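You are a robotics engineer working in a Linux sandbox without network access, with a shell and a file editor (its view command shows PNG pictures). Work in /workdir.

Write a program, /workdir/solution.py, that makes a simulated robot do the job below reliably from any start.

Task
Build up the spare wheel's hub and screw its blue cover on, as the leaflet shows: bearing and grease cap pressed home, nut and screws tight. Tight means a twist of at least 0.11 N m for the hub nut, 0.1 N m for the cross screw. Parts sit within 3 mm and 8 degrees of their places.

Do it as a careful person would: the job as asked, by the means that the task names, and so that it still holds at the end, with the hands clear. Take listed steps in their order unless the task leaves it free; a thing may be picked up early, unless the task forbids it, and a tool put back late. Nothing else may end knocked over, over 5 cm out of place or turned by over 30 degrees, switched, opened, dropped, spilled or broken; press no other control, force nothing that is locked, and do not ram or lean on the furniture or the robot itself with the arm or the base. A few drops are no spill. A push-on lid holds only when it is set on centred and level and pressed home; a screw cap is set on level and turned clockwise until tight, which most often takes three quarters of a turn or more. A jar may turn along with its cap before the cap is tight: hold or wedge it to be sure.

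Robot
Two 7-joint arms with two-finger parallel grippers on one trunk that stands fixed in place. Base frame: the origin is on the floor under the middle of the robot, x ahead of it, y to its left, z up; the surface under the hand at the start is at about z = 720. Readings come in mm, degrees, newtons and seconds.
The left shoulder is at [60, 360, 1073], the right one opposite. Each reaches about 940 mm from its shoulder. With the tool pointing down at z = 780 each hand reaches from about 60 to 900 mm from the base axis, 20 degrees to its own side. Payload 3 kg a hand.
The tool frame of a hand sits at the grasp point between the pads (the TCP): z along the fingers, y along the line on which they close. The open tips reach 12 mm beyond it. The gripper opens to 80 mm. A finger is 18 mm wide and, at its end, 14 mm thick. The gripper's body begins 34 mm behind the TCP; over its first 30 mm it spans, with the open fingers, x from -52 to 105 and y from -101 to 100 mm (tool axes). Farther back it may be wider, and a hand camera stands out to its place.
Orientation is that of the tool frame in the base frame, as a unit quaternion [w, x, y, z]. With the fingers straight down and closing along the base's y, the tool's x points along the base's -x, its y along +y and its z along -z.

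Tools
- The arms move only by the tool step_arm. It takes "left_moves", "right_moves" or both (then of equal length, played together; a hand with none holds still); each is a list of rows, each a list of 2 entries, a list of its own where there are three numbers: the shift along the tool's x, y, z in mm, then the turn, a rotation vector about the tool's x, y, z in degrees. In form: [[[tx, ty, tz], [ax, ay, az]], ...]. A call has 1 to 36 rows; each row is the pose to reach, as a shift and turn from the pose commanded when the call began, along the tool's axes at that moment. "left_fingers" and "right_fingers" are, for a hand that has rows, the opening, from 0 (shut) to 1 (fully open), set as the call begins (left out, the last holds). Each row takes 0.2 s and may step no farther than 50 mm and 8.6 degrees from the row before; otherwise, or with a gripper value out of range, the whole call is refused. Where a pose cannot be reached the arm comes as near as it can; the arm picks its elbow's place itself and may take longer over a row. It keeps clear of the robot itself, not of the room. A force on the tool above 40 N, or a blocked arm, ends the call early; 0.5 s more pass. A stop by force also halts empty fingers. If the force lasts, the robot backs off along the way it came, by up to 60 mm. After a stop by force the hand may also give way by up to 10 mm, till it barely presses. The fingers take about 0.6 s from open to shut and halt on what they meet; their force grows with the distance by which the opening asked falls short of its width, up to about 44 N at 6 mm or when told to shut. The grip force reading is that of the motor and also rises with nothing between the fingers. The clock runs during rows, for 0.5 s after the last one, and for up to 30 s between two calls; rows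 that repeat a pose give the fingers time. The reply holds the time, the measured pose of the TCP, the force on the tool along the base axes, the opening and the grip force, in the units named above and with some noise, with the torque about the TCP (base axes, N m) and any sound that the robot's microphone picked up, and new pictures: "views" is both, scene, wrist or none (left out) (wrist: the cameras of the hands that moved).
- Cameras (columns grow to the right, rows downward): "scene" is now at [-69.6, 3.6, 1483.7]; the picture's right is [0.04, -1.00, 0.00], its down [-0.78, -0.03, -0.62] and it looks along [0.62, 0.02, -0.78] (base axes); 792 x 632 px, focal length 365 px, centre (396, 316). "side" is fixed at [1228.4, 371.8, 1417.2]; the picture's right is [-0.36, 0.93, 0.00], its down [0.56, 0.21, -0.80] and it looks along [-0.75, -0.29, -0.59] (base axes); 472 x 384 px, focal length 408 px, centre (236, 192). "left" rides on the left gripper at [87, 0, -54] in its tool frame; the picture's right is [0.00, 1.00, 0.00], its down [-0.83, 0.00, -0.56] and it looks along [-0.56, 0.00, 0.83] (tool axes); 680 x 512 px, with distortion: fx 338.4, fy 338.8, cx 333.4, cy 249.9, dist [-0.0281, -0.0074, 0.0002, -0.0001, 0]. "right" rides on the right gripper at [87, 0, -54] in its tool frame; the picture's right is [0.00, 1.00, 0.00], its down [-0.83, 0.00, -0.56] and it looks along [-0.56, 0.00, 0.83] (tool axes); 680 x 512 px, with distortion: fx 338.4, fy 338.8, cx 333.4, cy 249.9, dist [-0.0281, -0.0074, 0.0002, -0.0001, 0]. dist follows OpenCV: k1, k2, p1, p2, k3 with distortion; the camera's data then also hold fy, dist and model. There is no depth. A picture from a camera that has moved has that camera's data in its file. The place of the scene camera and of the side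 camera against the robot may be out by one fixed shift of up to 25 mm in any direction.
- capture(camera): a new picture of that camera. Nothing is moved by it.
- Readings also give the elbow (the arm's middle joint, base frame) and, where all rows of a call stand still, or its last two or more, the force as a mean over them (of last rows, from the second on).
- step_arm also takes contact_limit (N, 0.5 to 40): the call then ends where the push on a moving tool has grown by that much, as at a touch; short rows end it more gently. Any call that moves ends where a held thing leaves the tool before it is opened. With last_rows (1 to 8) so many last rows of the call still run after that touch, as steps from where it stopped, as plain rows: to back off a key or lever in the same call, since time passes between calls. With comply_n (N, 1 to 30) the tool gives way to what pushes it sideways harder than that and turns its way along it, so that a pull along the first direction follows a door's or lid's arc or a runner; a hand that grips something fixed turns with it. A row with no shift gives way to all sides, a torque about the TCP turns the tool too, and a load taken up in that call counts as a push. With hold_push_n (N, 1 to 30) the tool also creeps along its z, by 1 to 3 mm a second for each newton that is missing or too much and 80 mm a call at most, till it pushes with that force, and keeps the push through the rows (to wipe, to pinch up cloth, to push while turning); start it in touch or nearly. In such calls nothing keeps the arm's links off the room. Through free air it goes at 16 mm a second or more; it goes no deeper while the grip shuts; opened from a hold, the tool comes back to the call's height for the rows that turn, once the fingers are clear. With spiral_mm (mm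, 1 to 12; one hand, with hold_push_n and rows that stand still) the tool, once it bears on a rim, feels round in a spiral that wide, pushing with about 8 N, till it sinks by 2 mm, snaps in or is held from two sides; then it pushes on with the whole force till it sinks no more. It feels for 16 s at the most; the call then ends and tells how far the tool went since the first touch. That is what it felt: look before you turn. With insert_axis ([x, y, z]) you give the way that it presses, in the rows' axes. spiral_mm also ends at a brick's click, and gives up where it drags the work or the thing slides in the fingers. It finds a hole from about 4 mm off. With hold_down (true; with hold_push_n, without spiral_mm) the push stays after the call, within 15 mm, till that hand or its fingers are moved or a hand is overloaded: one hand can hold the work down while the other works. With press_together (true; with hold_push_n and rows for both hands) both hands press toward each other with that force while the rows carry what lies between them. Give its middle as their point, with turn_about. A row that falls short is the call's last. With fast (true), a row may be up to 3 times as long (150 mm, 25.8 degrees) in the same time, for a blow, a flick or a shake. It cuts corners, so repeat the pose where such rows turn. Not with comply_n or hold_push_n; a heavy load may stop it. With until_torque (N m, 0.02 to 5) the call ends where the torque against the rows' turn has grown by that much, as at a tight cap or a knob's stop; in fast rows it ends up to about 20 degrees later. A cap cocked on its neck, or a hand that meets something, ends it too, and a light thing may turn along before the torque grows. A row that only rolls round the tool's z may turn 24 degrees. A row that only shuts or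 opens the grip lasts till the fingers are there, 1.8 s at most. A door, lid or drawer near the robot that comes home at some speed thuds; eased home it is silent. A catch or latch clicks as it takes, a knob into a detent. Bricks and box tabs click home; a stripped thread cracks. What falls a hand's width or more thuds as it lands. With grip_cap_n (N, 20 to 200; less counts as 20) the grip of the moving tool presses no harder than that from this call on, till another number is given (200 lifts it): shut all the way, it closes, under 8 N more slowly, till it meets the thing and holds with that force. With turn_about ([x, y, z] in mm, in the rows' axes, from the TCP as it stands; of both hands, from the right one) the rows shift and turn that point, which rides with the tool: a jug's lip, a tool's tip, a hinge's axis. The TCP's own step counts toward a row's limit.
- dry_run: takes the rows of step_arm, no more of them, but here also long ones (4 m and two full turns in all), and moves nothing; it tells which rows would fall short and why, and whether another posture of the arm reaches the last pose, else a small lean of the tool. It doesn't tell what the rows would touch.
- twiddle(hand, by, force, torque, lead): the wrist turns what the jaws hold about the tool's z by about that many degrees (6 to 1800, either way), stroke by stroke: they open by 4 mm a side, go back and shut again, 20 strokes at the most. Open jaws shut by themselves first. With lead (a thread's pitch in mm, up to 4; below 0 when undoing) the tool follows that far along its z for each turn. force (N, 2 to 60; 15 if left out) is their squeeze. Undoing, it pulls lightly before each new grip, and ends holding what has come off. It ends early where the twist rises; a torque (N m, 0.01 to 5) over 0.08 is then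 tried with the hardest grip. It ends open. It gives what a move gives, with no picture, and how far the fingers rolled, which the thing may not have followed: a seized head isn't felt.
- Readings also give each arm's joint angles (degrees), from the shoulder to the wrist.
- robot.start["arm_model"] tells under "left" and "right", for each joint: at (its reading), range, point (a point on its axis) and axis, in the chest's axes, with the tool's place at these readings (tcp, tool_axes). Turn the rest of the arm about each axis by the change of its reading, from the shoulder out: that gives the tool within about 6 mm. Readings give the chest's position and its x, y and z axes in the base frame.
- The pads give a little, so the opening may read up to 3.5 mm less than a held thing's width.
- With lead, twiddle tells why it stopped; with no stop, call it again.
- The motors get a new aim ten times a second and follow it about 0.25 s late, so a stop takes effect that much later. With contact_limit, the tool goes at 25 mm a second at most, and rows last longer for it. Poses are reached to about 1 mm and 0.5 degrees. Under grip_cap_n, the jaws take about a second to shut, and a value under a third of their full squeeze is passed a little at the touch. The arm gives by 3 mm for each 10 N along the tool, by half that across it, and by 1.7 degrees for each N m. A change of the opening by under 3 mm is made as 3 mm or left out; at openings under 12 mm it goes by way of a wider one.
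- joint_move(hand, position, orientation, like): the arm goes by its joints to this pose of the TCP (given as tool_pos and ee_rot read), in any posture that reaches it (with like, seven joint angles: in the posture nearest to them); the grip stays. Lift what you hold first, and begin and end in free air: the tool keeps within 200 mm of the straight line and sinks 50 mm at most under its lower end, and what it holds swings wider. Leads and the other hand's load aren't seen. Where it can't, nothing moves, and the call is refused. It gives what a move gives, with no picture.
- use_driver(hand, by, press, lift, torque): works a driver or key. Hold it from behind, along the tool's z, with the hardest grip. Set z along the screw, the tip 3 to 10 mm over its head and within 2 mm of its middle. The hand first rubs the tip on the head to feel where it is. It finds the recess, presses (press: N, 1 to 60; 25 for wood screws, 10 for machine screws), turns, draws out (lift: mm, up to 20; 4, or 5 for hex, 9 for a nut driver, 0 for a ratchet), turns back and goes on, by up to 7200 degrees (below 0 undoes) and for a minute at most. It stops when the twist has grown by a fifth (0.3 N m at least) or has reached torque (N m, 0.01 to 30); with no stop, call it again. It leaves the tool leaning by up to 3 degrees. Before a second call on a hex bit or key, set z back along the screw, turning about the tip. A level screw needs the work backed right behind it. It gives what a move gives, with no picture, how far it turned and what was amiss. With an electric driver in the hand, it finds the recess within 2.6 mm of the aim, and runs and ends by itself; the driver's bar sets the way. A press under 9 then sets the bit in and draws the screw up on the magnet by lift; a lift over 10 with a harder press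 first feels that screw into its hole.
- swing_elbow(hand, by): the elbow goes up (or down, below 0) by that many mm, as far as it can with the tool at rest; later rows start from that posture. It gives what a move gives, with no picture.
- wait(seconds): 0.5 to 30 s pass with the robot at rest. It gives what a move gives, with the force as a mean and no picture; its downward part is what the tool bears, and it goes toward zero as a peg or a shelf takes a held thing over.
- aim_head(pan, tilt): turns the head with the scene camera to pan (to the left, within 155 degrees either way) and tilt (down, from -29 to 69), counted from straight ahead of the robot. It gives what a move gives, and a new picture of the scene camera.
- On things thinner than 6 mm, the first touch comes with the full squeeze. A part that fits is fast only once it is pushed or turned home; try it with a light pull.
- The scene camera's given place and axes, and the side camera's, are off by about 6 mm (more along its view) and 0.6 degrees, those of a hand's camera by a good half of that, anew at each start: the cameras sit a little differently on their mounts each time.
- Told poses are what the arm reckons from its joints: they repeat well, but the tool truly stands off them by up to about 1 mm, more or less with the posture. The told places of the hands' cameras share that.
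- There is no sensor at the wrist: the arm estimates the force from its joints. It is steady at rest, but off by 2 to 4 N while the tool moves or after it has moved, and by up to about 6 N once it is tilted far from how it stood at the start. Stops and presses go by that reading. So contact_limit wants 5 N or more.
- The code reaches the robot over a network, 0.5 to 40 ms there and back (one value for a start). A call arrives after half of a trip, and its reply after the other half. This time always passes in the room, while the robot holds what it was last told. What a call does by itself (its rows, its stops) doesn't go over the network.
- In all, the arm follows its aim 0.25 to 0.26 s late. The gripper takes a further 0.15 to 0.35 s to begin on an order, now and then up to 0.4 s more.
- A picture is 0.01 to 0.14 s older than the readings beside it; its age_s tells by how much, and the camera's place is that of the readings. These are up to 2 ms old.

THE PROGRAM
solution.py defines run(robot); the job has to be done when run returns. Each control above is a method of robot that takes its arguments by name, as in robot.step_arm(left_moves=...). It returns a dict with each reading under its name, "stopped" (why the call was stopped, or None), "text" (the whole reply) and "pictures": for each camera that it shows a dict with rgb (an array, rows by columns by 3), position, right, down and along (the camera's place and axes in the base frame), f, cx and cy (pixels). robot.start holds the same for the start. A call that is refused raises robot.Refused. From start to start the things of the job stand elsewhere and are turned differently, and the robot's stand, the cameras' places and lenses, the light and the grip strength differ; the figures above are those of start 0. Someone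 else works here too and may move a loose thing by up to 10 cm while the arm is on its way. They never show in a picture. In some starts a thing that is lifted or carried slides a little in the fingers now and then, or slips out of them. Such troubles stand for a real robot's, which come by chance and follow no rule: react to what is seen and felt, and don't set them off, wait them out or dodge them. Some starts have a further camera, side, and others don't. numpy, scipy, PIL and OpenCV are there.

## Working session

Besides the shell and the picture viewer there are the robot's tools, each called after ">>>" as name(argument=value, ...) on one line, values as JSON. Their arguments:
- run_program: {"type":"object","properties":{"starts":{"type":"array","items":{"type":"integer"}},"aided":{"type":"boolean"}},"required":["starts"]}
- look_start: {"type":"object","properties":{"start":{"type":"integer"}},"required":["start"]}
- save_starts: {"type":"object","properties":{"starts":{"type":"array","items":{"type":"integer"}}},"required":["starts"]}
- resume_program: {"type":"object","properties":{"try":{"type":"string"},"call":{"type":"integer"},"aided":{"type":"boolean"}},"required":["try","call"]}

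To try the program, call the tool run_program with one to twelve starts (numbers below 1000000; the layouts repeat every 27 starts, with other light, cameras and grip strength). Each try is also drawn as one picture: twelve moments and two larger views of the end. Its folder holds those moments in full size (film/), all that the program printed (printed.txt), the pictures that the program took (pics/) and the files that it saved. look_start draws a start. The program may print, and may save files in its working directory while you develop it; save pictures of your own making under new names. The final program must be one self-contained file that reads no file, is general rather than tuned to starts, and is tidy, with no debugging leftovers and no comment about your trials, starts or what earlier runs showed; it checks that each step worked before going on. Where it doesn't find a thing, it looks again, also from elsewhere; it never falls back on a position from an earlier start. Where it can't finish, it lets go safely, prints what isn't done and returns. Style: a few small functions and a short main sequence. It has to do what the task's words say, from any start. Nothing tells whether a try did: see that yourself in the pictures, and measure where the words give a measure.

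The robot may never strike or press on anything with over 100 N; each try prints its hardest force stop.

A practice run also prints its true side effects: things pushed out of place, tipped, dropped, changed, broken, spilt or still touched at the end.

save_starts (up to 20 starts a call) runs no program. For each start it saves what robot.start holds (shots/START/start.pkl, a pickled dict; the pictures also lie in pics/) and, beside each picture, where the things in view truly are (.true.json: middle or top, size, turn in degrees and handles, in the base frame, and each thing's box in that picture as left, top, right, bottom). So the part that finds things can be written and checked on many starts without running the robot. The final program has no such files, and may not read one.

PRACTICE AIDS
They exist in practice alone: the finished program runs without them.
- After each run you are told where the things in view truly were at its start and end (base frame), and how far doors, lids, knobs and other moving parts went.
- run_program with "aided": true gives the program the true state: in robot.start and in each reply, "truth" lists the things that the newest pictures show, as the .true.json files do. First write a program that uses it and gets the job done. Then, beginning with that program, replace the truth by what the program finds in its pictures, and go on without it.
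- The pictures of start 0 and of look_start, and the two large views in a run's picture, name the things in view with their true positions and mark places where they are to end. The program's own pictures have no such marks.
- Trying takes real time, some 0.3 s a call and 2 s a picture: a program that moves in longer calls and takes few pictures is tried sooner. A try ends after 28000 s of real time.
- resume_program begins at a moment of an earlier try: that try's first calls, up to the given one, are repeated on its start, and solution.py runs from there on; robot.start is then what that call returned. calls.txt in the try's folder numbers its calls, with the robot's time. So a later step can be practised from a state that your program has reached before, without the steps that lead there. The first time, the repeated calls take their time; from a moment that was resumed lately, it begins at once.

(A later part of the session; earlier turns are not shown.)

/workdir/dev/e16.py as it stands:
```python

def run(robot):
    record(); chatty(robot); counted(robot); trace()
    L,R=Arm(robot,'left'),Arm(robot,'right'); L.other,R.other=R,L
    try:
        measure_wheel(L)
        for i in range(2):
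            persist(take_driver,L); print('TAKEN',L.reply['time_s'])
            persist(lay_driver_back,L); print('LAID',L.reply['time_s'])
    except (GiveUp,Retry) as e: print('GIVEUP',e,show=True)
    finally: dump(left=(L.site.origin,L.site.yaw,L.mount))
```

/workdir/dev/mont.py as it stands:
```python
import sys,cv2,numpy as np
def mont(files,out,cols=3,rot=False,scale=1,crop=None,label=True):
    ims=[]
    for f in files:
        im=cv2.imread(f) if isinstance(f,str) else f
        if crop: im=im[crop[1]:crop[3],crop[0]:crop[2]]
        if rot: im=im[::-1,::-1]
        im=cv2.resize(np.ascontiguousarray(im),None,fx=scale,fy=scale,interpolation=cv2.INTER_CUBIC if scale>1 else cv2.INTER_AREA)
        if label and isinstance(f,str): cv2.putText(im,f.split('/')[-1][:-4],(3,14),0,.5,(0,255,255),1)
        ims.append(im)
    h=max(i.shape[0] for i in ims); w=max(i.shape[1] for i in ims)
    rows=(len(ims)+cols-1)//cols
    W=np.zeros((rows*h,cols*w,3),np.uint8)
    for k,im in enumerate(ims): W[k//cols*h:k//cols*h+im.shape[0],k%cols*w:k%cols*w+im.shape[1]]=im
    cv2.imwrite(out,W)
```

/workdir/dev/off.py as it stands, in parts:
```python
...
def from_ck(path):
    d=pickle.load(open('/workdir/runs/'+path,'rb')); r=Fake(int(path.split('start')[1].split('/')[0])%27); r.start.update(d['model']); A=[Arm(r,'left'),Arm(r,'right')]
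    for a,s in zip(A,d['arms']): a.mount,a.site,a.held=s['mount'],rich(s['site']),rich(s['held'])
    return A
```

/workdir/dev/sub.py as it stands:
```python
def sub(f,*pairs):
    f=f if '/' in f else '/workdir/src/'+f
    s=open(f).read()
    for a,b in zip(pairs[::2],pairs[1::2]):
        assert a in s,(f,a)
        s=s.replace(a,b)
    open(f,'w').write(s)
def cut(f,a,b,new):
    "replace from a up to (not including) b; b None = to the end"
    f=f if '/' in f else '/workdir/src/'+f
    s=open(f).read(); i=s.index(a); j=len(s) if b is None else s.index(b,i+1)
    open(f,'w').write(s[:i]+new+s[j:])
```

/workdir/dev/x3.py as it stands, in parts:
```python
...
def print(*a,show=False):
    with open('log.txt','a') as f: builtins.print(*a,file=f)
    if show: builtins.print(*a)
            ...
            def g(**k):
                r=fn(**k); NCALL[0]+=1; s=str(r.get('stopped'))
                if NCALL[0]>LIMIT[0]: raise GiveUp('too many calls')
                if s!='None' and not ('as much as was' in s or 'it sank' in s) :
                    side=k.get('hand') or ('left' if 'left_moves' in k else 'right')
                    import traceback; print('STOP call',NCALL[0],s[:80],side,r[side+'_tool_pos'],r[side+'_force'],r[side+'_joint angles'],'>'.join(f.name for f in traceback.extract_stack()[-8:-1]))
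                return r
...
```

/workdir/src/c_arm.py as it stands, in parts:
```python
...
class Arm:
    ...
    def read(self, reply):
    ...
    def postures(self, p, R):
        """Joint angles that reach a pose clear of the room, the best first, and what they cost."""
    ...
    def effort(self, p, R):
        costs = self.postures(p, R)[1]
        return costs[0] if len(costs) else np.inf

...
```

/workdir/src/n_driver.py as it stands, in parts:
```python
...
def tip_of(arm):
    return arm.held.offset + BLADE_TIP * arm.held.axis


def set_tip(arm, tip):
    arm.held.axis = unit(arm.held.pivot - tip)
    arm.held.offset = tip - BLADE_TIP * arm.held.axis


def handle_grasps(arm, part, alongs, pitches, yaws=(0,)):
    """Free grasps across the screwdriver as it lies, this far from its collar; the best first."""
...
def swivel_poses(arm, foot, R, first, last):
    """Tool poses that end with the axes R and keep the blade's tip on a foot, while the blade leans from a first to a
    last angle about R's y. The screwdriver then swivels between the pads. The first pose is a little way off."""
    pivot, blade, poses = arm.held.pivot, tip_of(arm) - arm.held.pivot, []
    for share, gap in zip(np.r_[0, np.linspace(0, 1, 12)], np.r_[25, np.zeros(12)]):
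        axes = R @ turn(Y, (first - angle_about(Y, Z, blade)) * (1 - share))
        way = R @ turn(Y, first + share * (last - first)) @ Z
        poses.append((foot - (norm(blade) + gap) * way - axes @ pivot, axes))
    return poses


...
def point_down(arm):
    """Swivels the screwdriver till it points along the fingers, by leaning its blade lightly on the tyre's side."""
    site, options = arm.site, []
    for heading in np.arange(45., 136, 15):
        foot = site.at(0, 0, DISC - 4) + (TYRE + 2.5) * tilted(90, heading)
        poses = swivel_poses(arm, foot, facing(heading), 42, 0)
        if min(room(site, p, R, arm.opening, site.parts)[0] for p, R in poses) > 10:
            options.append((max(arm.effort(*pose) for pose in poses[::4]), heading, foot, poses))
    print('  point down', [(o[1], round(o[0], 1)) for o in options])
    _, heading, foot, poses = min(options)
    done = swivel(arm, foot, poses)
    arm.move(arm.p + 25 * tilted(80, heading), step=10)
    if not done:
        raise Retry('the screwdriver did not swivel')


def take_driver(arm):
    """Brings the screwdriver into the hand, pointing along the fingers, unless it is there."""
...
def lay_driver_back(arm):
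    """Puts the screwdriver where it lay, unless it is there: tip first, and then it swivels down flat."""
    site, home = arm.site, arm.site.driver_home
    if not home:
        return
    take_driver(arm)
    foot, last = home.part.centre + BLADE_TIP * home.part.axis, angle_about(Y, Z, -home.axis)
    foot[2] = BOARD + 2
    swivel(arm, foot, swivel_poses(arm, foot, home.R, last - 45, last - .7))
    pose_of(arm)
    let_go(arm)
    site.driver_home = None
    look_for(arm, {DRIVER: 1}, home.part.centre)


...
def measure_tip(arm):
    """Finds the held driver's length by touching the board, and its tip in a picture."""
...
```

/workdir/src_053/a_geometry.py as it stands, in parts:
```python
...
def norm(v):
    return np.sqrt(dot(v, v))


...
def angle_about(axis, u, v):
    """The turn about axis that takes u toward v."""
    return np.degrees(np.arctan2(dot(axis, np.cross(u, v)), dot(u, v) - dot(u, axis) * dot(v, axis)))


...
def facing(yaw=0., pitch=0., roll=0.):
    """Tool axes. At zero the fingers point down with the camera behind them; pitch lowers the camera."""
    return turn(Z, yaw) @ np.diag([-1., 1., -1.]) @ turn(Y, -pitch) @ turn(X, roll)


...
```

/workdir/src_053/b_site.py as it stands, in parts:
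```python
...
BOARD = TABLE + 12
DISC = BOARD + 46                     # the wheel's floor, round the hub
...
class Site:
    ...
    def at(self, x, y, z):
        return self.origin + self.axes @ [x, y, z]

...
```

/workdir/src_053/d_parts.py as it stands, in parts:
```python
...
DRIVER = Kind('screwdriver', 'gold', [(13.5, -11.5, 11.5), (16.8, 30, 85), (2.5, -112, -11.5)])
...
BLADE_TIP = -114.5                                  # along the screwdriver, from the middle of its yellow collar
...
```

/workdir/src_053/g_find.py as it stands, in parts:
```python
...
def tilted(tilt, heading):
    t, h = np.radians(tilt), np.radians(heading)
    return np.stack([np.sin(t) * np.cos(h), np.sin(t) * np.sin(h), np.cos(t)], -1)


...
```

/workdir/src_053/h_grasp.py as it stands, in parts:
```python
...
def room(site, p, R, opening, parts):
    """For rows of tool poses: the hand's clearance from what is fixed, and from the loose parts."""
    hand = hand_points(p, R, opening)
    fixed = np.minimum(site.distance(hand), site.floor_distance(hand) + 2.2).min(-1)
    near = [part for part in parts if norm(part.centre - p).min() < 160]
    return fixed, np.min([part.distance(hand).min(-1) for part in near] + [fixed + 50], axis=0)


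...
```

```bash
cd /workdir; cat src/o_rake.py src/y_main.py; cat dev/x3.py dev/off.py dev/e12.py dev/mk.sh dev/tr.sh dev/lg.sh dev/q3.py
```

```text
# ---------------------------------------------------------------- parts that the fingers cannot reach

LANE = WALL - 7.5                             # where the blade's tip runs in the gap between the board and the wall


def blade_points(tips, way):
    return tips[..., None, :] - np.r_[1.5:30:2, 30:100:5][:, None] * way[..., None, :]


def blade_clearance(site, parts, tips, way):
    """For rows of tip places and directions: how far the blade is from these parts and from all that is fixed."""
    blade = blade_points(tips, way)
    near = [site.distance(blade), site.floor_distance(blade)[..., 2:]] + [part.distance(blade) for part in parts]
    return np.min([distances.min(-1) for distances in near], axis=0) - 2.5


def gap_stroke(site, x):
    """Tip places and tool axes that sweep the gap from behind x, and on past the board's end."""
    blade = blade_points(site.at(x, LANE, TABLE + 1.5), site.axes @ tilted(132, 90))
    back = next(back for back in range(0, 900, 3) if all(
        part.distance(blade - back * site.axes[:, 0]).min() > 6.5 for part in site.parts))
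    stations = [(x - back, LANE, 90), (max(x - back, 150), LANE, 90), (BOARD_END + 10, LANE, 70),
                (BOARD_END + 18, LANE - 6, 65), (BOARD_END + 45, LANE - 12, 55)]
    return [(site.at(x, y, TABLE + 1.5), frame(Z, site.axes @ tilted(132, heading))) for x, y, heading in stations]


def openness(site, places, parts):
    """How much room a part has at these places; on the table the board counts as in its way."""
    near = [site.distance(places), box_distance(site.local(places), (-300, -500, 0), (BOARD_END, BOARD_SIDE, BOARD))]
    near[1] = np.where(places[:, 2] > BOARD, 99, 1.3 * near[1])
    return -np.log(sum(np.exp(-distances / 15) for distances in near + [part.distance(places) + 15 for part in parts]))


def poke_stroke(arm, part):
    """Tip places and tool axes that push a part a little way toward open ground; None if it cannot be done."""
    site = arm.site
    others = [other for other in site.parts + site.fittings if other is not part]
    heading, yaw, pitch = grid(np.arange(0, 360, 10), np.arange(-150, 61, 30), (0, -15, -28, -40)).T
    push, R = tilted(90 + 0 * heading, heading), facing(yaw, pitch)
    way = R @ unit(tip_of(arm))
    middle = part.centre + way * ((site.ground(part.centre) + 1.5 - part.centre[2]) / way[:, 2])[:, None]
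    behind = np.array([part.depth(direction) for direction in push]) + 5.5 - pitch / 15
    first, last = middle - push * behind[:, None], middle + push * 22
    clear = [blade_clearance(site, others + [part], first + up * Z, way) for up in (0, 10, 25)]
    clear += [blade_clearance(site, others, tips, way) for tips in (middle, last)]
    gain = openness(site, part.centre + 25 * push, others) - np.abs(pitch) / 150 - np.abs(yaw + 70) / 600
    for i in sorted(np.flatnonzero(np.min(clear, axis=0) > .8), key=lambda i: -gain[i])[:150]:
        if in_reach(arm, (first[i], last[i]), R[i]):
            return [(first[i], R[i]), (last[i], R[i])]


def hook_stroke(arm, part):
    """Tip places and tool axes that pull a ring by its bore from the edge of the gap onto the board."""
    first = part.centre * [1, 1, 0] + (BOARD + 1.5) * Z
    tips = first, first - 40 * arm.site.axes[:, 1]
    for R in (frame(tilted(90, heading), tilted(lean, 90)) for lean in (165, 155) for heading in (-90, -120, -60, 180, 0)):
        if in_reach(arm, tips, R):
            return [(tip, R) for tip in tips]


def in_reach(arm, tips, R):
    hands = [tip - R @ tip_of(arm) for tip in (*tips, tips[0] + 45 * Z)]
    return all(min(room(arm.site, p, R, arm.opening, [])) > 8 and np.isfinite(arm.effort(p, R)) for p in hands)


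def freeing_stroke(arm, part):
    x, y, _ = arm.site.local(part.centre)
    if x > BOARD_END + 4 or y < BOARD_SIDE - 4:
        return poke_stroke(arm, part)
    return hook_stroke(arm, part) if part.kind.bore > 5 and part.centre[2] > BOARD - 4 else gap_stroke(arm.site, x)


def stroke(arm, stations):
    """Sets the blade in at the first station and moves it through the others, till something resists."""
    (p, R), *rest = [(tip - R @ tip_of(arm), R) for tip, R in stations]
    arm.go(p + 45 * Z, R)
    arm.move(p + 15 * Z, R, step=15)
    arm.settle(p + 15 * Z, R, .5, lever=180)
    free = not arm.feel(p, force=7)
    for p, R in rest:
        free = free and arm.move(p, R, step=5, contact_limit=8)
        watch(arm)
    end = arm.p + arm.R @ tip_of(arm)
    arm.move(arm.p - 3 * unit(stations[1][0] - stations[0][0]) + 45 * Z, step=15)
    return end


def rake(arm, stations):
    """Makes a stroke and looks for the parts that it has moved."""
    site = arm.site
    end = stroke(arm, stations)
    tips = np.concatenate([np.linspace(a, b, 60) for (a, _), (b, _) in zip(stations, stations[1:])])
    site.parts = [part for part in site.parts if part.distance(tips).min() > 14]
    look_for(arm, {**site.missing(), DRIVER: 0}, end)


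def rake_out(arm, kind):
    """Pushes the parts that no grasp reaches into the open with the screwdriver's blade."""
    site, swept = arm.site, False
    kinds = [kind] if site.unfitted[CAP] else [BUSH, SCREW]
    take_driver(arm)
    measure_tip(arm)
    for _ in range(20):
        stuck = sorted((part for part in stuck_parts(arm) if part.kind in kinds), key=lambda part: -part.centre[0])
        stations = next(filter(None, (freeing_stroke(arm, part) for part in stuck)), None)
        print('RAKE', [(part.kind.name, site.local(part.centre).round(), round(part.tilt)) for part in stuck])
        if not stations and not swept and any(site.missing()[kind] for kind in kinds):
            stations, swept = gap_stroke(site, -115), True
        if not stations:
            break
        rake(arm, stations)
    lay_driver_back(arm)


# ---------------------------------------------------------------- the job

def measure_wheel(left):
    right = left.other
    pictures = left.robot.start['pictures']
    centre, _ = max((find_wheel(View(pictures[name])) for name in ('scene', 'left', 'right')), key=lambda found: found[1])
    centre[2] = DISC
    learn_site(right, centre.copy())
    park(right)
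    leaflet = find_leaflet(View(left.robot.capture(camera='scene')['pictures']['scene']))
    learn_site(left, centre.copy())
    left.site.leaflet = right.site.leaflet = leaflet
    print('  leaflet', leaflet)


def recover(arm):
    """Gets the hand clear, and empty of all but the screwdriver, after a step went wrong."""
    arm.other.hold()
    if not arm.held:
        arm.release(min(arm.opening + 8, 80))
    if arm.p[2] < FLANGE + 60:
        arm.move(arm.p + 40 * Z, step=15)
    if arm.held and arm.held.part.kind not in (DRIVER, COVER):
        set_down(arm)
    elif arm.lost and not (arm.held or arm.other.held):
        part, arm.lost = arm.lost, None
        arm.site.dropped.append(part.kind)
        if look_for(arm, {part.kind: 1}, part.centre):
            arm.site.dropped.pop()


def persist(step, arm, *details):
    """Does a step, and does it again if it goes wrong."""
    for attempt in range(12):
        try:
            if attempt:
                recover(arm)
            return step(arm, *details)
        except Retry as trouble:
            print(f'{trouble}: trying again')
    raise GiveUp('it went wrong too often')


def steps(left, right):
    return [('measure the wheel', measure_wheel, left),
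            ('press the bearing in', press_on, left, BEARING, 16),
            ('put the spacer on', slide_on, left, SPACER),
            ('put the dust seal on', slide_on, left, SEAL),
            ('put the washer on', slide_on, left, WASHER),
            ('tighten the hub nut', screw_nut, left),
            ('press the grease cap on', press_on, left, CAP, 20),
            *[(f'seat bush {i + 1}', seat_bush, left, post) for i, post in enumerate(POSTS)],
            ('fit the cover', fit_cover, right),
            *[(f'put screw {i + 1} in', insert_screw, left, post) for i, post in enumerate(POSTS)],
            *[(f'run screw {i + 1} down', run_down, left, post) for i, post in enumerate(POSTS)],
            *[(f'tighten screw {i + 1}', tighten, left, post) for i, post in enumerate(POSTS)],
            ('lay the screwdriver back', lay_driver_back, left),
            ('draw the hand back', park, left)]

import pickle; cv2.setNumThreads(1)
try:
    import threadpoolctl; threadpoolctl.threadpool_limits(1)
except ImportError: pass
np.set_printoptions(suppress=True,precision=2,linewidth=200)
STD=('time_s','tool_pos','ee_rot','_force','mean force','_moment','_opening','joint angles','_elbow','chest','head pan','joints allow','stops so far')
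def extra(r): return ' ; '.join(l[:90] for l in r['text'].split('\n') if not any(k in l.split(':')[0] for k in STD))
def st(A,tag): print(tag,'t',A.reply['time_s'],A.p.round(1),'F',A.force,'M',A.moment,'op',A.opening,'|',extra(A.reply))
def things(r):
    t=r['truth']; return t if isinstance(t,list) else t['things']
def tell(A,names):
    r=A.robot.capture(camera=A.side)
    T=[t for t in things(r) if t['name'] in names]
    print('   truth',[(t['name'],t['centre'],t['tilt'],t['yaw']) for t in T]); return T
def must(ok):
    if not ok: raise GiveUp('move failed')
def setup(robot,k=7,c=(437.4,214.5)):
    if 'arm_model' not in robot.start:
        d=pickle.load(open('/workdir/shots/%d/start.pkl'%k,'rb')); robot.start['arm_model']=d['arm_model']
    L=Arm(robot,'left'); R=Arm(robot,'right'); S=L.site=R.site=Site(np.r_[c[:2],DISC]); return L,R,S
KINDS={'ball bearing':BEARING,'spacer':SPACER,'dust seal':SEAL,'axle washer':WASHER,'hub nut':NUT,'grease cap':CAP,'rubber bush':BUSH,'cross screw':SCREW,'cross screwdriver':DRIVER,'blue cover':COVER}
def chatty(robot):
    jm=robot.joint_move
    def wrapped(**k):
        try:
            r=jm(**k); d=np.array(r[k['hand']+'_joint angles'])-k['like']
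            if np.abs(d).max()>8: print('  POSTURE',np.round(k['like']),d.round(),str(r['stopped'])[:20])
            return r
        except robot.Refused as e: print('REFUSED',str(e)[:200],np.round(k['position']),np.round(k['like'])); raise
    robot.joint_move=wrapped

LOG=[]; TAG=['']
def record():
    def look(self):
        r=self.robot.capture(camera=self.side); pic=r['pictures'][self.side]
        LOG.append(dict(tag=TAG[0],side=self.side,pic={**pic,'rgb':cv2.imencode('.png',pic['rgb'])[1]},opening=self.opening,p=self.p,R=self.R,q=self.q,mount=self.mount,truth=things(r) if 'truth' in r else None,n=len(LOG)))
        return View(pic,self.mount,self.opening)
    Arm.look=look
def dump(**k): pickle.dump(dict(log=LOG,**k),open('data.pkl','wb'))

import builtins
OUT=[]
def print(*a,show=False):
    with open('log.txt','a') as f: builtins.print(*a,file=f)
    if show: builtins.print(*a)
NCALL=[0]; LIMIT=[2500]
def counted(robot):
    for name in ('step_arm','capture','joint_move','use_driver','wait','aim_head','twiddle','dry_run','swing_elbow'):
        def wrap(fn):
            def g(**k):
                r=fn(**k); NCALL[0]+=1; s=str(r.get('stopped'))
                if NCALL[0]>LIMIT[0]: raise GiveUp('too many calls')
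                if s!='None' and not ('as much as was' in s or 'it sank' in s) :
                    side=k.get('hand') or ('left' if 'left_moves' in k else 'right')
                    import traceback; print('STOP call',NCALL[0],s[:80],side,r[side+'_tool_pos'],r[side+'_force'],r[side+'_joint angles'],'>'.join(f.name for f in traceback.extract_stack()[-8:-1]))
                return r
            return g
        setattr(robot,name,wrap(getattr(robot,name)))
def plain(o):
    if isinstance(o,Kind): return ('KIND',o.name)
    if isinstance(o,(Part,Grasp,Site)): return ('OBJ',type(o).__name__,{k:plain(v) for k,v in o.__dict__.items() if k not in ('views','check')})
    if isinstance(o,list): return [plain(v) for v in o]
    if isinstance(o,dict): return ('DICT',[(plain(k),plain(v)) for k,v in o.items()])
    return o
def rich(o):
    if isinstance(o,list): return [rich(v) for v in o]
    if isinstance(o,tuple) and o and isinstance(o[0],str):
        if o[0]=='KIND': return [k for k in globals().values() if isinstance(k,Kind) and k.name==o[1]][0]
        if o[0]=='DICT': return {rich(k):rich(v) for k,v in o[1]}
        x=Site(np.zeros(3)) if o[1]=='Site' else object.__new__(globals()[o[1]]); x.__dict__.update({k:rich(v) for k,v in o[2].items()})
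        if o[1]=='Part': x.doubts=getattr(x,'doubts',0)
        return x
    return o
def checkpoint(name,L,R,**more):
    L.site.failures=[]
    L.hold()
    pickle.dump(dict(call=NCALL[0],model={k:L.robot.start[k] for k in ('arm_model','chest position','chest axes')},arms=[dict(mount=A.mount,site=plain(A.site),held=plain(A.held),lost=plain(A.lost)) for A in (L,R)],**more),open('ck_%s.pkl'%name,'wb')); print('CHECKPOINT',name,'call',NCALL[0])
def restore(robot,path):
    d=pickle.load(open('/workdir/runs/'+path,'rb')); robot.start.update(d['model']); NCALL[0]=d.get('call',0); A=[Arm(robot,'left'),Arm(robot,'right')]
    for a,s in zip(A,d['arms']): a.mount,a.site,a.held=s['mount'],rich(s['site']),rich(s['held']); a.lost=rich(s.get('lost')); a.site.unfitted.setdefault(DRIVER,1)
    A[0].other,A[1].other=A[1],A[0]
    return *A,d
def nearest_truth(part,T):
    T=[t for t in T if KINDS.get(t['name']) is part.kind]
    return min(T,key=lambda t:norm(part.centre-t['centre'])) if T else None
def seen(A,kind,tag='placed'):
    TAG[0]=tag; A.look(); T=LOG[-1]['truth']; TAG[0]='other'
    return T and [(A.site.local(np.array(t['centre'])).round(1).tolist(),t['tilt'],t['yaw']) for t in T if KINDS.get(t['name']) is kind and t['centre'][2]>775]
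def trace():
    global still_there,survey,look_for
    la,sv,lf=still_there,survey,look_for
    def err(p):
        T=[t for l in LOG[-3:] for t in l['truth'] or []]; t=T and nearest_truth(p,T)
        return '%s(%d,%d|%d|%.2f)'%(p.kind.name.split()[-1],*SITE[0].local(p.centre)[:2],p.tilt,p.score)+(' err %s/%d'%((p.centre-t['centre']).round(1),t['tilt']) if t else '')
    def still_there(arm,part):
        SITE[0]=arm.site; TAG[0]='again'; f=la(arm,part); TAG[0]='other'
        print('  again t',arm.reply['time_s'],f,err(part),'%.2f %.2f'%part.check[:2],part.check[2][:2].round(1)); return f
    def look_for(arm,wanted,place,*a):
        SITE[0]=arm.site; TAG[0]='for'; f=lf(arm,wanted,place,*a); TAG[0]='other'; print('  look_for',[k.name.split()[-1] for k in wanted for i in range(wanted[k])],arm.site.local(place).round(),[err(p) for p in f]); return f
    def survey(arm,attempt=0):
        TAG[0]='parts'; n=len(LOG); sv(arm,attempt); TAG[0]='other'; print('  survey',len(LOG)-n,'t',arm.reply['time_s'],' '.join('%s(%d,%d|%d|%.2f)'%(p.kind.name.split()[-1],*arm.site.local(p.centre)[:2],p.tilt,p.score) for p in arm.site.parts))
SITE=[None]
def watch(A):
    TAG[0]='rake'; A.look(); T=LOG[-1]['truth'] or []; TAG[0]='other'; S=A.site
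    print('   tip',S.local(A.p+A.R@tip_of(A)).round(1),'F',A.force,str(A.stopped)[:40],' '.join('%s(%d,%d,%d|%d,%d)'%(t['name'].split()[-1][:4],*(S.local(np.array(t['centre']))-[0,0,700]).round(),t['tilt'],t['yaw']) for t in T if t['name'] in KINDS and norm(np.array(t['centre'])-A.p-A.R@tip_of(A))<60))

def pose_of(A):
    TAG[0]='driver'; A.look(); T=LOG[-1]['truth'] or []; TAG[0]='other'
    for t in T:
        if 'driver' in t['name']: print('   driver mid in tool',((np.array(t['centre'])-A.p)@A.R).round(1),'model',(A.held.offset-13.3*A.held.axis).round(1),'op',A.opening,t['tilt'],t['yaw'])
import pickle,time,glob,sys
for f in sorted(glob.glob('/workdir/src/[a-y]*.py')): exec(compile(open(f).read(),f,'exec'))
np.set_printoptions(suppress=True,precision=1,linewidth=200)
class Fake:
    def __init__(s,k): s.start=pickle.load(open(f'/workdir/shots/{k}/start.pkl','rb'))
def arms(k,c):
    r=Fake(k); L=Arm(r,'left'); R=Arm(r,'right'); S=L.site=R.site=Site(np.r_[c[:2],DISC]); return L,R,S

def load(path):
    d=pickle.load(open(path,'rb'))
    for l in d['log']: l['pic']['rgb']=cv2.imdecode(l['pic']['rgb'],1)
    return d
def views(d,tag,side='left',mount=None): return [View(l['pic'],l['mount'] if mount is None else mount,l['opening']) for l in d['log'] if l['tag']==tag and l['side']==side]
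def truths(d):
    out=[]
    for l in d['log']:
        for t in l['truth'] or []:
            if not any(o['name']==t['name'] and norm(np.subtract(o['centre'],t['centre']))<6 for o in out): out.append(t)
    return out
def draw(v,P,s=2,col=(0,255,0),im=None):
    if im is None: im=cv2.resize(v.picture['rgb'][:,:,::-1],None,fx=s,fy=s,interpolation=cv2.INTER_CUBIC)
    for p in (P if np.iscomplexobj(P) else v.project(P)).ravel(): cv2.circle(im,(int(round((p.real+.5)*s-.5)),int(round((p.imag+.5)*s-.5))),0 if s<4 else 1,col,-1)
    return im
sys.path.insert(0,'/workdir/dev')
from mont import mont
_x=open('/workdir/dev/x3.py').read(); exec(_x[_x.index('def rich'):_x.index('def checkpoint')]); exec(_x[_x.index('KINDS='):_x.index('def chatty')])
def from_ck(path):
    d=pickle.load(open('/workdir/runs/'+path,'rb')); r=Fake(int(path.split('start')[1].split('/')[0])%27); r.start.update(d['model']); A=[Arm(r,'left'),Arm(r,'right')]
    for a,s in zip(A,d['arms']): a.mount,a.site,a.held=s['mount'],rich(s['site']),rich(s['held'])
    return A
FROM=None; UNTIL=99; BUDGET=1700; STRICT=False
def run(robot):
    record(); chatty(robot); counted(robot); trace()
    if FROM: L,R,d=restore(robot,FROM); first=d['step']
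    else: L,R,first=Arm(robot,'left'),Arm(robot,'right'),0
    L.other,R.other=R,L; LIMIT[0]=NCALL[0]+BUDGET
    try:
        for i,(name,*step) in list(enumerate(steps(L,R)))[first:UNTIL]:
            TAG[0]='wheel' if i==0 else 'other'
            step[0](*step[1:]) if STRICT else persist(*step)
            kind=[k for k in step if isinstance(k,Kind)] or {screw_nut:[NUT],seat_bush:[BUSH],insert_screw:[SCREW],run_down:[SCREW],fit_cover:[COVER]}.get(step[0])
            print('DONE',name,'t',L.reply['time_s'],seen(L,kind[0]) if kind else '')
            checkpoint(str(i+1),L,R,step=i+1)
        print('ALL DONE t',L.reply['time_s'],'calls',NCALL[0],show=True)
    except (GiveUp,Retry) as e: print('GIVEUP',name,e,show=True)
    finally: dump(left=(L.site.origin,L.site.yaw,L.mount))
#!/bin/bash
# mk.sh extra files... : src modules + extras -> solution.py
cd /workdir; cat $(ls src/[a-y]*.py) "$@" > solution.py; python -m py_compile solution.py && wc -l solution.py
#!/bin/bash
# tr.sh run starts... : troubles only
r=$1; shift
for k in "$@"; do echo "== $k"; grep -E "trying again|GIVEUP|^DONE|ALL DONE" runs/${r}_start$k/log.txt | sed -E 's/: trying again//; s/^DONE (.*) t ([0-9]+).*/[\1 \2]/; s/(press|put|seat|tighten|measure|fit) (the )?//; s/ (on|in) ([0-9]+)\]/ \2]/' | uniq -c | sed -E 's/^ +1 //; s/^ +//' | tr '\n' ';' | sed -E 's/(\[[^]]*\];)+(\[[^]]*\];)/\2/g'; echo; done
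#!/bin/bash
# lg.sh run width starts... : the logs without the routine lines
r=$1; w=$2; shift; shift
for k in "$@"; do echo "== $k"; grep -v -E "^CHECK|leaflet|survey|DONE wheel" runs/${r}_start$k/log.txt | sed -E 's/ F \[[^]]*\] M \[[^]]*\]//; s/ +/ /g' | cut -c1-$w | uniq -c | sed -E 's/^ +1 //; s/^ +//'; done
exec(open('/workdir/dev/off.py').read())
for k in sys.argv[2:]:
    d=pickle.load(open(f'/workdir/runs/{sys.argv[1]}_start{k}/data.pkl','rb')); last={}
    out=[]
    for l in d['log']:
        for t in l['truth'] or []:
            if t['name'] in ('blue cover','spare wheel'):
                v=(*np.round(t['centre'],1).tolist(),t['tilt'],t['yaw'])
                if last.get(t['name'])!=v and t['centre'][1]>-100: out.append('%d%s%s'%(l['n'],t['name'][0],v)); 
                last[t['name']]=v
    print(k,' '.join(out).replace(', ',',')[:1100])
```

```bash
cd /workdir; cat > dev/q10.py <<'EOF'
exec(open('/workdir/dev/off.py').read())
for k in (0,7,20):
    L,R=from_ck(f'053_start{k}/ck_2.pkl'); S=L.site
    part=[p for p in S.parts if p.kind is DRIVER][0]; g=handle_grasps(L,part,(60,56),(0,10,20))[0]; S.parts.remove(part)
    print(k,S.origin,g.offset,g.axis,L.postures(g.p,g.R)[0][0]); L.held=copy.copy(g); L.opening=33
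    for heading in np.arange(0., 166, 15):
        foot = S.at(0, 0, DISC - 4) + (TYRE + 2.5) * tilted(90, heading)
        poses = swivel_poses(L, foot, facing(heading), 42, 0)
        print('  ',heading,round(min(room(S, p, Rm, 33, S.parts)[0] for p, Rm in poses)),[round(L.effort(*pose),1) for pose in poses[::4]], [L.postures(*pose)[0][:1].round().tolist() for pose in poses[::12]])
    set_tip(L,178*Z); foot, last = part.centre + BLADE_TIP * part.axis, angle_about(Y, Z, -g.axis); foot[2]=BOARD+2
    poses=swivel_poses(L, foot, g.R, last - 45, last - .7); print('  lay',last,[(round(room(S, p, Rm, 33, S.parts)[0]),round(L.effort(p,Rm),1)) for p,Rm in poses[::2]],poses[-1][0]-g.p)
EOF
python dev/q10.py 2>&1 | grep -v "^     " | cut -c1-230
```

```text
0 [437.7  64.8   0. ] [59.6  0.5 -3.3] [-1.  -0.   0.1] [  14.9   15.7    0.5  162.9   61.3   13.2 -135.5]
   0.0 -6 [np.float64(3.2), np.float64(0.5), np.float64(0.0), np.float64(0.0)] [[[15.0, 41.0, 8.0, 89.0, -103.0, 20.0, 112.0]], [[26.0, 27.0, 1.0, 98.0, -0.0, 54.0, 26.0]]]
   15.0 -3 [np.float64(5.1), np.float64(0.7), np.float64(0.1), np.float64(0.0)] [[[-15.0, 42.0, 40.0, 101.0, -112.0, 43.0, 114.0]], [[22.0, 22.0, -0.0, 106.0, 0.0, 51.0, 37.0]]]
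   30.0 22 [np.float64(6.8), np.float64(1.0), np.float64(0.1), np.float64(0.0)] [[[64.0, 46.0, -60.0, 113.0, -58.0, 6.0, 114.0]], [[20.0, 16.0, -2.0, 115.0, 1.0, 48.0, 48.0]]]
   45.0 33 [np.float64(5.7), np.float64(2.1), np.float64(0.1), np.float64(0.0)] [[[74.0, 46.0, -69.0, 126.0, -43.0, 10.0, 109.0]], [[16.0, 9.0, -1.0, 126.0, 0.0, 45.0, 60.0]]]
   60.0 33 [inf, np.float64(3.8), np.float64(0.2), np.float64(0.3)] [[], [[35.0, 2.0, -23.0, 136.0, 1.0, 43.0, 72.0]]]
   75.0 33 [inf, inf, np.float64(1.0), np.float64(0.0)] [[], [[15.0, -7.0, -5.0, 147.0, -1.0, 41.0, 86.0]]]
   90.0 33 [inf, inf, np.float64(2.2), np.float64(0.4)] [[], [[3.0, -17.0, 8.0, 157.0, 4.0, 40.0, 98.0]]]
   105.0 33 [np.float64(2.9), np.float64(6.8), np.float64(4.1), np.float64(2.4)] [[[37.0, -10.0, -20.0, 159.0, -48.0, 76.0, -204.0]], [[-11.0, -31.0, 29.0, 165.0, 21.0, 44.0, 104.0]]]
   120.0 33 [np.float64(1.8), np.float64(2.3), np.float64(7.5), np.float64(6.4)] [[[42.0, -16.0, -19.0, 164.0, -32.0, 84.0, -194.0]], [[-22.0, -53.0, 52.0, 170.0, 47.0, 60.0, 108.0]]]
   135.0 33 [np.float64(1.4), np.float64(1.6), inf, inf] [[[37.0, -19.0, -4.0, 167.0, -10.0, 86.0, -185.0]], []]
   150.0 33 [np.float64(1.4), np.float64(1.5), np.float64(3.5), inf] [[[44.0, -18.0, -1.0, 167.0, 10.0, 86.0, -173.0]], []]
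   165.0 33 [np.float64(1.2), np.float64(1.2), np.float64(1.9), np.float64(5.1)] [[[48.0, -15.0, 4.0, 164.0, 30.0, 81.0, -162.0]], [[14.0, -50.0, 49.0, 170.0, 44.0, 57.0, -172.0]]]
  lay 96.80835280259139 [(63, np.float64(0.9)), (49, np.float64(1.2)), (36, np.float64(1.3)), (24, np.float64(1.6)), (12, np.float64(1.7)), (4, np.float64(1.7)), (2, np.float64(1.4))] [ 1.6  0.5 -2. ]
7 [437.4 214.6  -0. ] [59.5  0.4 -3.3] [-1.  -0.   0.1] [ -17.7   16.1   -0.   162.2   29.8   14.3 -137. ]
   0.0 -2 [np.float64(4.4), np.float64(1.3), np.float64(0.0), np.float64(0.0)] [[[28.0, 41.0, -13.0, 110.0, 25.0, -24.0, -5.0]], [[16.0, 19.0, -2.0, 111.0, 1.0, 50.0, 13.0]]]
   15.0 5 [np.float64(4.8), np.float64(1.1), np.float64(0.0), np.float64(0.0)] [[[35.0, 42.0, -23.0, 112.0, 42.0, -23.0, -8.0]], [[9.0, 16.0, -0.0, 116.0, 0.0, 48.0, 24.0]]]
   30.0 32 [np.float64(5.5), np.float64(1.2), np.float64(0.1), np.float64(0.0)] [[[42.0, 44.0, -34.0, 114.0, 63.0, -21.0, -14.0]], [[2.0, 12.0, 2.0, 122.0, -1.0, 46.0, 34.0]]]
   45.0 33 [np.float64(6.9), np.float64(2.1), np.float64(0.1), np.float64(0.0)] [[[46.0, 46.0, -41.0, 114.0, 95.0, -21.0, -34.0]], [[-6.0, 7.0, 5.0, 129.0, -1.0, 44.0, 44.0]]]
   60.0 33 [np.float64(8.1), np.float64(3.8), np.float64(0.3), inf] [[[42.0, 43.0, -40.0, 118.0, 108.0, -28.0, -40.0]], []]
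   75.0 33 [np.float64(8.2), inf, np.float64(0.2), np.float64(0.0)] [[[75.0, 61.0, -75.0, 149.0, 32.0, 5.0, 58.0]], [[-4.0, -8.0, -5.0, 147.0, -1.0, 41.0, 67.0]]]
   90.0 33 [inf, np.float64(4.7), np.float64(0.7), np.float64(0.3)] [[], [[-11.0, -17.0, -0.0, 157.0, -0.0, 40.0, 79.0]]]
   105.0 33 [inf, np.float64(5.5), np.float64(2.2), np.float64(1.4)] [[], [[-11.0, -29.0, -1.0, 167.0, -1.0, 42.0, 94.0]]]
   120.0 33 [np.float64(4.8), np.float64(5.8), np.float64(9.9), inf] [[[19.0, -22.0, -27.0, 170.0, -59.0, 78.0, -204.0]], []]
   135.0 33 [inf, inf, inf, inf] [[], []]
   150.0 33 [inf, inf, inf, inf] [[], []]
   165.0 33 [inf, inf, inf, inf] [[], []]
  lay 97.02914323607574 [(62, np.float64(1.8)), (48, np.float64(1.9)), (35, np.float64(1.8)), (23, np.float64(2.3)), (11, np.float64(1.5)), (3, np.float64(1.3)), (2, np.float64(0.9))] [ 1.6  0.7 -2.4]
20 [538.3  65.6  -0. ] [55.9  0.4  5.9] [-1.  -0.  -0.1] [  4.5  21.2   1.1 151.5   1.2  15.3 -86. ]
   0.0 -4 [np.float64(0.2), np.float64(0.1), np.float64(0.0), np.float64(0.0)] [[[22.0, 59.0, -5.0, 64.0, -36.0, 18.0, 52.0]], [[22.0, 46.0, 2.0, 68.0, -1.0, 66.0, 24.0]]]
   15.0 -1 [np.float64(0.5), np.float64(0.2), np.float64(0.0), np.float64(0.0)] [[[20.0, 51.0, -9.0, 76.0, -48.0, 21.0, 73.0]], [[19.0, 40.0, 0.0, 79.0, -0.0, 62.0, 34.0]]]
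   30.0 21 [np.float64(0.6), np.float64(0.3), np.float64(0.0), np.float64(0.0)] [[[18.0, 43.0, -9.0, 88.0, -59.0, 27.0, 91.0]], [[14.0, 32.0, 1.0, 91.0, -1.0, 57.0, 46.0]]]
   45.0 49 [np.float64(1.1), np.float64(0.3), np.float64(0.1), np.float64(0.0)] [[[26.0, 35.0, -21.0, 101.0, -55.0, 29.0, 102.0]], [[11.0, 25.0, 2.0, 103.0, -1.0, 52.0, 58.0]]]
   60.0 49 [np.float64(2.4), np.float64(0.7), np.float64(0.1), np.float64(0.0)] [[[45.0, 32.0, -43.0, 115.0, -43.0, 30.0, 106.0]], [[10.0, 17.0, -0.0, 116.0, 0.0, 48.0, 70.0]]]
   75.0 49 [np.float64(3.8), np.float64(2.2), np.float64(0.2), np.float64(0.0)] [[[68.0, 36.0, -66.0, 129.0, -25.0, 32.0, 104.0]], [[11.0, 8.0, -2.0, 128.0, 0.0, 44.0, 84.0]]]
   90.0 49 [inf, np.float64(4.9), np.float64(2.9), np.float64(1.9)] [[], [[-52.0, -0.0, 61.0, 139.0, 1.0, 41.0, 98.0]]]
   105.0 49 [inf, inf, np.float64(3.9), np.float64(1.7)] [[], [[-18.0, -10.0, 29.0, 149.0, 8.0, 40.0, 110.0]]]
   120.0 49 [np.float64(1.9), np.float64(2.3), np.float64(5.1), np.float64(4.0)] [[[32.0, -7.0, -16.0, 152.0, -33.0, 73.0, -203.0]], [[-39.0, -29.0, 58.0, 156.0, 35.0, 46.0, 110.0]]]
   135.0 49 [np.float64(0.6), np.float64(0.6), np.float64(1.0), np.float64(1.8)] [[[31.0, -11.0, -8.0, 157.0, -16.0, 78.0, -191.0]], [[30.0, -23.0, -7.0, 163.0, -4.0, 40.0, -198.0]]]
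   150.0 49 [np.float64(0.4), np.float64(0.4), np.float64(0.6), np.float64(1.1)] [[[30.0, -13.0, 3.0, 158.0, 2.0, 80.0, -179.0]], [[32.0, -25.0, 0.0, 164.0, 0.0, 40.0, -178.0]]]
   165.0 49 [np.float64(0.3), np.float64(0.3), np.float64(0.4), np.float64(0.7)] [[[38.0, -10.0, 4.0, 156.0, 19.0, 77.0, -166.0]], [[41.0, -22.0, 1.0, 162.0, 0.0, 40.0, -154.0]]]
  lay 86.98387575755214 [(62, np.float64(0.3)), (48, np.float64(0.3)), (32, np.float64(0.3)), (18, np.float64(0.2)), (4, np.float64(0.1)), (-5, np.float64(0.1)), (-2, np.float64(0.4))] [ 1.5 -4.4 -2. ]
```

```bash
cd /workdir; cat > /tmp/ed.py <<'EOF'
exec(open('/workdir/dev/sub.py').read())
sub('n_driver.py',"(first - angle_about(Y, Z, blade)) * (1 - share))","(first - angle_about(Y, Z, blade)) * max(1 - 1.4 * share, 0))",
"np.arange(45., 136, 15)","np.arange(30., 166, 15)","facing(heading), 42, 0)","facing(heading), 62, 0)",
"last - 45, last - .7","last - 57, last - 1.8")
sub('o_rake.py',"    take_driver(arm)\n    measure_tip(arm)\n","    take_driver(arm)\n")
EOF
python /tmp/ed.py; sed -i 's/facing(heading), 42, 0/facing(heading), 62, 0/; s/last - 45, last - .7/last - 57, last - 1.8/; s/np.arange(0., 166/np.arange(30., 166/; s/round(L.effort(\*pose),1)/round(float(L.effort(*pose)),1)/; s/round(L.effort(p,Rm),1)/round(float(L.effort(p,Rm)),1)/' dev/q10.py; python dev/q10.py 2>&1 | grep -v "^     " | sed 's/\.0,/,/g' | cut -c1-170
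```

```text
0 [437.7  64.8   0. ] [59.6  0.5 -3.3] [-1.  -0.   0.1] [  14.9   15.7    0.5  162.9   61.3   13.2 -135.5]
   30.0 -35 [0.5, 0.1, 0, 0.0] [[[16, 38, -10, 101, -50, 21, 85.0]], [[20, 16, -2, 115, 1, 48, 48.0]]]
   45.0 11 [0.8, 0.2, 0, 0.0] [[[20, 30, -19, 115, -53, 21, 98.0]], [[16, 9, -1, 126, 0, 45, 60.0]]]
   60.0 46 [2, 0.2, 0, 0.3] [[[46, 28, -48, 130, -38, 17, 100.0]], [[35, 2, -23, 136, 1, 43, 72.0]]]
   75.0 46 [3.5, 1.2, 0, 0.0] [[[69, 31, -70, 146, -19, 16, 97.0]], [[15, -7, -5, 147, -1, 41, 86.0]]]
   90.0 46 [inf, 2.9, 0.4, 0.4] [[], [[3, -17, 8, 157, 4, 40, 98.0]]]
   105.0 46 [inf, 6.5, 2.7, 2.4] [[], [[-11, -31, 29, 165, 21, 44, 104.0]]]
   120.0 46 [inf, inf, inf, 6.4] [[], [[-22, -53, 52, 170, 47, 60, 108.0]]]
   135.0 46 [inf, inf, inf, inf] [[], []]
   150.0 46 [inf, inf, inf, inf] [[], []]
   165.0 46 [inf, inf, inf, 5.1] [[], [[14, -50, 49, 170, 44, 57, -172.0]]]
  lay 96.80835280259139 [(100, 1.3), (90, 1.6), (78, 1.7), (59, 1.9), (39, 2.0), (21, 1.7), (5, 1.4)] [2.1 0.7 1.3]
7 [437.4 214.6  -0. ] [59.5  0.4 -3.3] [-1.  -0.   0.1] [ -17.7   16.1   -0.   162.2   29.8   14.3 -137. ]
   30.0 -29 [0.5, 0.1, 0, 0.0] [[[4, 37, -12, 105, -50, 10, 74.0]], [[2, 12, 2, 122, -1, 46, 34.0]]]
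   45.0 12 [0.7, 0.2, 0, 0.0] [[[-3, 31, -10, 113, -64, 15, 94.0]], [[-6, 7, 5, 129, -1, 44, 44.0]]]
   60.0 45 [1.5, 0.2, 0, inf] [[[15, 27, -35, 126, -57, 11, 100.0]], []]
   75.0 45 [3.2, 0.3, 0, 0.0] [[[32, 25, -57, 139, -51, 10, 106.0]], [[-4, -8, -5, 147, -1, 41, 67.0]]]
   90.0 45 [4.9, 0.9, 0.2, 0.3] [[[61, 45, -71, 153, 44, 10, 44.0]], [[-11, -17, -0, 157, -0, 40, 79.0]]]
   105.0 45 [8.8, 2.6, 1.5, 1.4] [[[25, 25, -37, 141, 135, -29, -44.0]], [[-11, -29, -1, 167, -1, 42, 94.0]]]
   120.0 45 [10.1, inf, inf, inf] [[[39, 23, -49, 153, 146, -29, -38.0]], []]
   135.0 45 [inf, inf, inf, inf] [[], []]
   150.0 45 [inf, inf, inf, inf] [[], []]
   165.0 45 [inf, inf, inf, inf] [[], []]
  lay 97.02914323607574 [(101, 1.4), (91, 1.4), (77, 1.4), (58, 1.3), (39, 1.1), (20, 1.0), (5, 0.9)] [2.  0.9 0.9]
20 [538.3  65.6  -0. ] [55.9  0.4  5.9] [-1.  -0.  -0.1] [  4.5  21.2   1.1 151.5   1.2  15.3 -86. ]
   30.0 -38 [0.1, 0, 0, 0.0] [[[12, 56, -4, 68, -20, 38, 54.0]], [[14, 32, 1, 91, -1, 57, 46.0]]]
   45.0 17 [0.1, 0, 0, 0.0] [[[7, 44, -4, 89, -29, 34, 72.0]], [[11, 25, 2, 103, -1, 52, 58.0]]]
   60.0 60 [0.2, 0.1, 0, 0.0] [[[5, 33, -7, 107, -35, 32, 88.0]], [[10, 17, -0, 116, 0, 48, 70.0]]]
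   75.0 60 [0.6, 0.1, 0, 0.0] [[[14, 23, -20, 124, -33, 30, 100.0]], [[11, 8, -2, 128, 0, 44, 84.0]]]
   90.0 60 [2.3, 1.1, 0.6, 1.9] [[[53, 21, -58, 141, -16, 27, 102.0]], [[-52, -0, 61, 139, 1, 41, 98.0]]]
   105.0 60 [inf, 3.6, 1.1, 1.7] [[], [[-18, -10, 29, 149, 8, 40, 110.0]]]
   120.0 60 [6.2, 5.2, 3.6, 4.0] [[[38, -16, -42, 166, -44, 49, -204.0]], [[-39, -29, 58, 156, 35, 46, 110.0]]]
   135.0 60 [inf, 10.4, 9, 1.8] [[], [[30, -23, -7, 163, -4, 40, -198.0]]]
   150.0 60 [inf, inf, inf, 1.1] [[], [[32, -25, 0, 164, 0, 40, -178.0]]]
   165.0 60 [8.3, 4.4, 2.5, 0.7] [[[-8, -53, 75, 170, 63, 81, -190.0]], [[41, -22, 1, 162, 0, 40, -154.0]]]
  lay 86.98387575755214 [(100, 0.8), (92, 0.3), (72, 0.1), (52, 0.1), (31, 0.0), (8, 0.0), (-2, 0.2)] [ 2.  -4.1  1.3]
```

```bash
cd /workdir; cat > /tmp/ed.py <<'EOF'
exec(open('/workdir/dev/sub.py').read())
sub('n_driver.py',"""        if min(room(site, p, R, arm.opening, site.parts)[0] for p, R in poses) > 10:
            options.append((max(arm.effort(*pose) for pose in poses[::4]), heading, foot, poses))
""","""        clear = min(room(site, p, R, arm.opening, [])[0] for p, R in poses)
        effort = arm.effort(*poses[0]) + np.median([arm.effort(*pose) for pose in poses[4::4]])
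        options.append((effort + (max(35 - clear, 0) / 10) ** 2, heading, foot, poses))
""","np.arange(30., 166, 15)","np.arange(45., 100, 7.5)",
"""    foot, last = home.part.centre + BLADE_TIP * home.part.axis, angle_about(Y, Z, -home.axis)
    foot[2] = BOARD + 2
""","""    foot = home.p + home.R @ (home.pivot - norm(tip_of(arm) - arm.held.pivot) * home.axis)
    foot[2], last = BOARD + 2, angle_about(Y, Z, -home.axis)
""")
EOF
python /tmp/ed.py; dev/mk.sh dev/x3.py dev/e16.py
```

```text
2046 solution.py
```

>>> run_program(starts=[20,7], aided=true)

```text
start 20: the program ran to its end; ended at 193 s after 113 calls; force stops 0; side effects: none; picture: runs/054_start20/film.png
truly, at the start (base frame, mm): spacer middle [722.0, 405.0, 737.0], turned -90.0 degrees; dust seal middle [772.0, 528.0, 730.0], turned -178.0 degrees; axle washer middle [662.0, 345.0, 743.0], turned -90.0 degrees; rubber bush middle [724.0, 535.0, 728.0], turned 0.0 degrees; rubber bush middle [485.0, 534.0, 728.0], turned -1.0 degrees; rubber bush middle [820.0, 330.0, 725.0], turned 112.0 degrees; rubber bush middle [658.0, 384.0, 737.0], turned 100.0 degrees; blue cover middle [552.0, -300.0, 772.0], turned -90.0 degrees; ball bearing middle [722.0, 345.0, 737.0], turned -90.0 degrees; hub nut middle [807.0, 401.0, 725.0], turned -28.0 degrees; grease cap middle [725.0, 468.0, 751.0], turned -101.0 degrees; cross screw middle [518.0, 533.0, 724.0], turned 106.0 degrees; cross screw middle [479.0, 420.0, 736.0], turned 73.0 degrees; cross screw middle [532.0, 386.0, 743.0], turned -90.0 degrees; cross screw middle [537.0, 312.0, 736.0], turned -51.0 degrees; spare wheel middle [537.0, 65.0, 779.0], turned -90.0 degrees
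truly, at the end (base frame, mm): spacer middle [722.0, 405.0, 737.0], turned -90.0 degrees; dust seal middle [772.0, 528.0, 730.0], turned -178.0 degrees; axle washer middle [662.0, 345.0, 743.0], turned -90.0 degrees; rubber bush middle [724.0, 535.0, 728.0], turned 0.0 degrees; rubber bush middle [485.0, 534.0, 728.0], turned -1.0 degrees; rubber bush middle [820.0, 330.0, 725.0], turned 112.0 degrees; rubber bush middle [658.0, 384.0, 737.0], turned 100.0 degrees; blue cover middle [552.0, -300.0, 772.0], turned -90.0 degrees; ball bearing middle [722.0, 345.0, 737.0], turned -90.0 degrees; hub nut middle [807.0, 401.0, 725.0], turned -28.0 degrees; grease cap middle [725.0, 468.0, 751.0], turned -101.0 degrees; cross screw middle [518.0, 533.0, 724.0], turned 106.0 degrees; cross screw middle [479.0, 420.0, 736.0], turned 73.0 degrees; cross screw middle [532.0, 386.0, 743.0], turned -90.0 degrees; cross screw middle [537.0, 312.0, 736.0], turned -51.0 degrees; cross screwdriver middle [443.0, 391.0, 747.0], turned 92.0 degrees

start 7: the program ran to its end; ended at 245 s after 147 calls; force stops 0; side effects: none; picture: runs/054_start7/film.png
truly, at the start (base frame, mm): spacer middle [601.0, 540.0, 737.0], turned -175.0 degrees; dust seal middle [652.0, 560.0, 735.0], turned -30.0 degrees; axle washer middle [562.0, 495.0, 743.0], turned -90.0 degrees; rubber bush middle [491.0, 645.0, 737.0], turned 145.0 degrees; rubber bush middle [460.0, 591.0, 737.0], turned -167.0 degrees; rubber bush middle [487.0, 536.0, 737.0], turned -90.0 degrees; rubber bush middle [605.0, 492.0, 737.0], turned -37.0 degrees; blue cover middle [452.0, -150.0, 772.0], turned -90.0 degrees; ball bearing middle [666.0, 471.0, 737.0], turned 89.0 degrees; hub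 nut middle [562.0, 555.0, 737.0], turned -90.0 degrees; grease cap middle [589.0, 654.0, 751.0], turned 146.0 degrees; cross screw middle [394.0, 619.0, 736.0], turned 20.0 degrees; cross screw middle [394.0, 589.0, 736.0], turned -82.0 degrees; cross screw middle [432.0, 536.0, 743.0], turned -90.0 degrees; cross screw middle [432.0, 489.0, 743.0], turned -90.0 degrees; spare wheel middle [437.0, 215.0, 779.0], turned -90.0 degrees
truly, at the end (base frame, mm): spacer middle [601.0, 540.0, 737.0], turned -175.0 degrees; dust seal middle [652.0, 560.0, 735.0], turned -30.0 degrees; axle washer middle [562.0, 495.0, 743.0], turned -90.0 degrees; rubber bush middle [491.0, 645.0, 737.0], turned 145.0 degrees; rubber bush middle [460.0, 591.0, 737.0], turned -166.0 degrees; rubber bush middle [487.0, 536.0, 737.0], turned -90.0 degrees; rubber bush middle [605.0, 492.0, 737.0], turned -37.0 degrees; blue cover middle [452.0, -150.0, 772.0], turned -90.0 degrees; ball bearing middle [666.0, 471.0, 737.0], turned 89.0 degrees; hub nut middle [562.0, 555.0, 737.0], turned -90.0 degrees; grease cap middle [589.0, 654.0, 751.0], turned 146.0 degrees; cross screw middle [394.0, 620.0, 736.0], turned 76.0 degrees; cross screw middle [432.0, 536.0, 743.0], turned -90.0 degrees; cross screwdriver middle [343.0, 540.0, 747.0], turned 90.0 degrees; spare wheel middle [437.0, 215.0, 779.0], turned -90.0 degrees; wheel board middle [432.0, 195.0, 738.0], turned -90.0 degrees
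```

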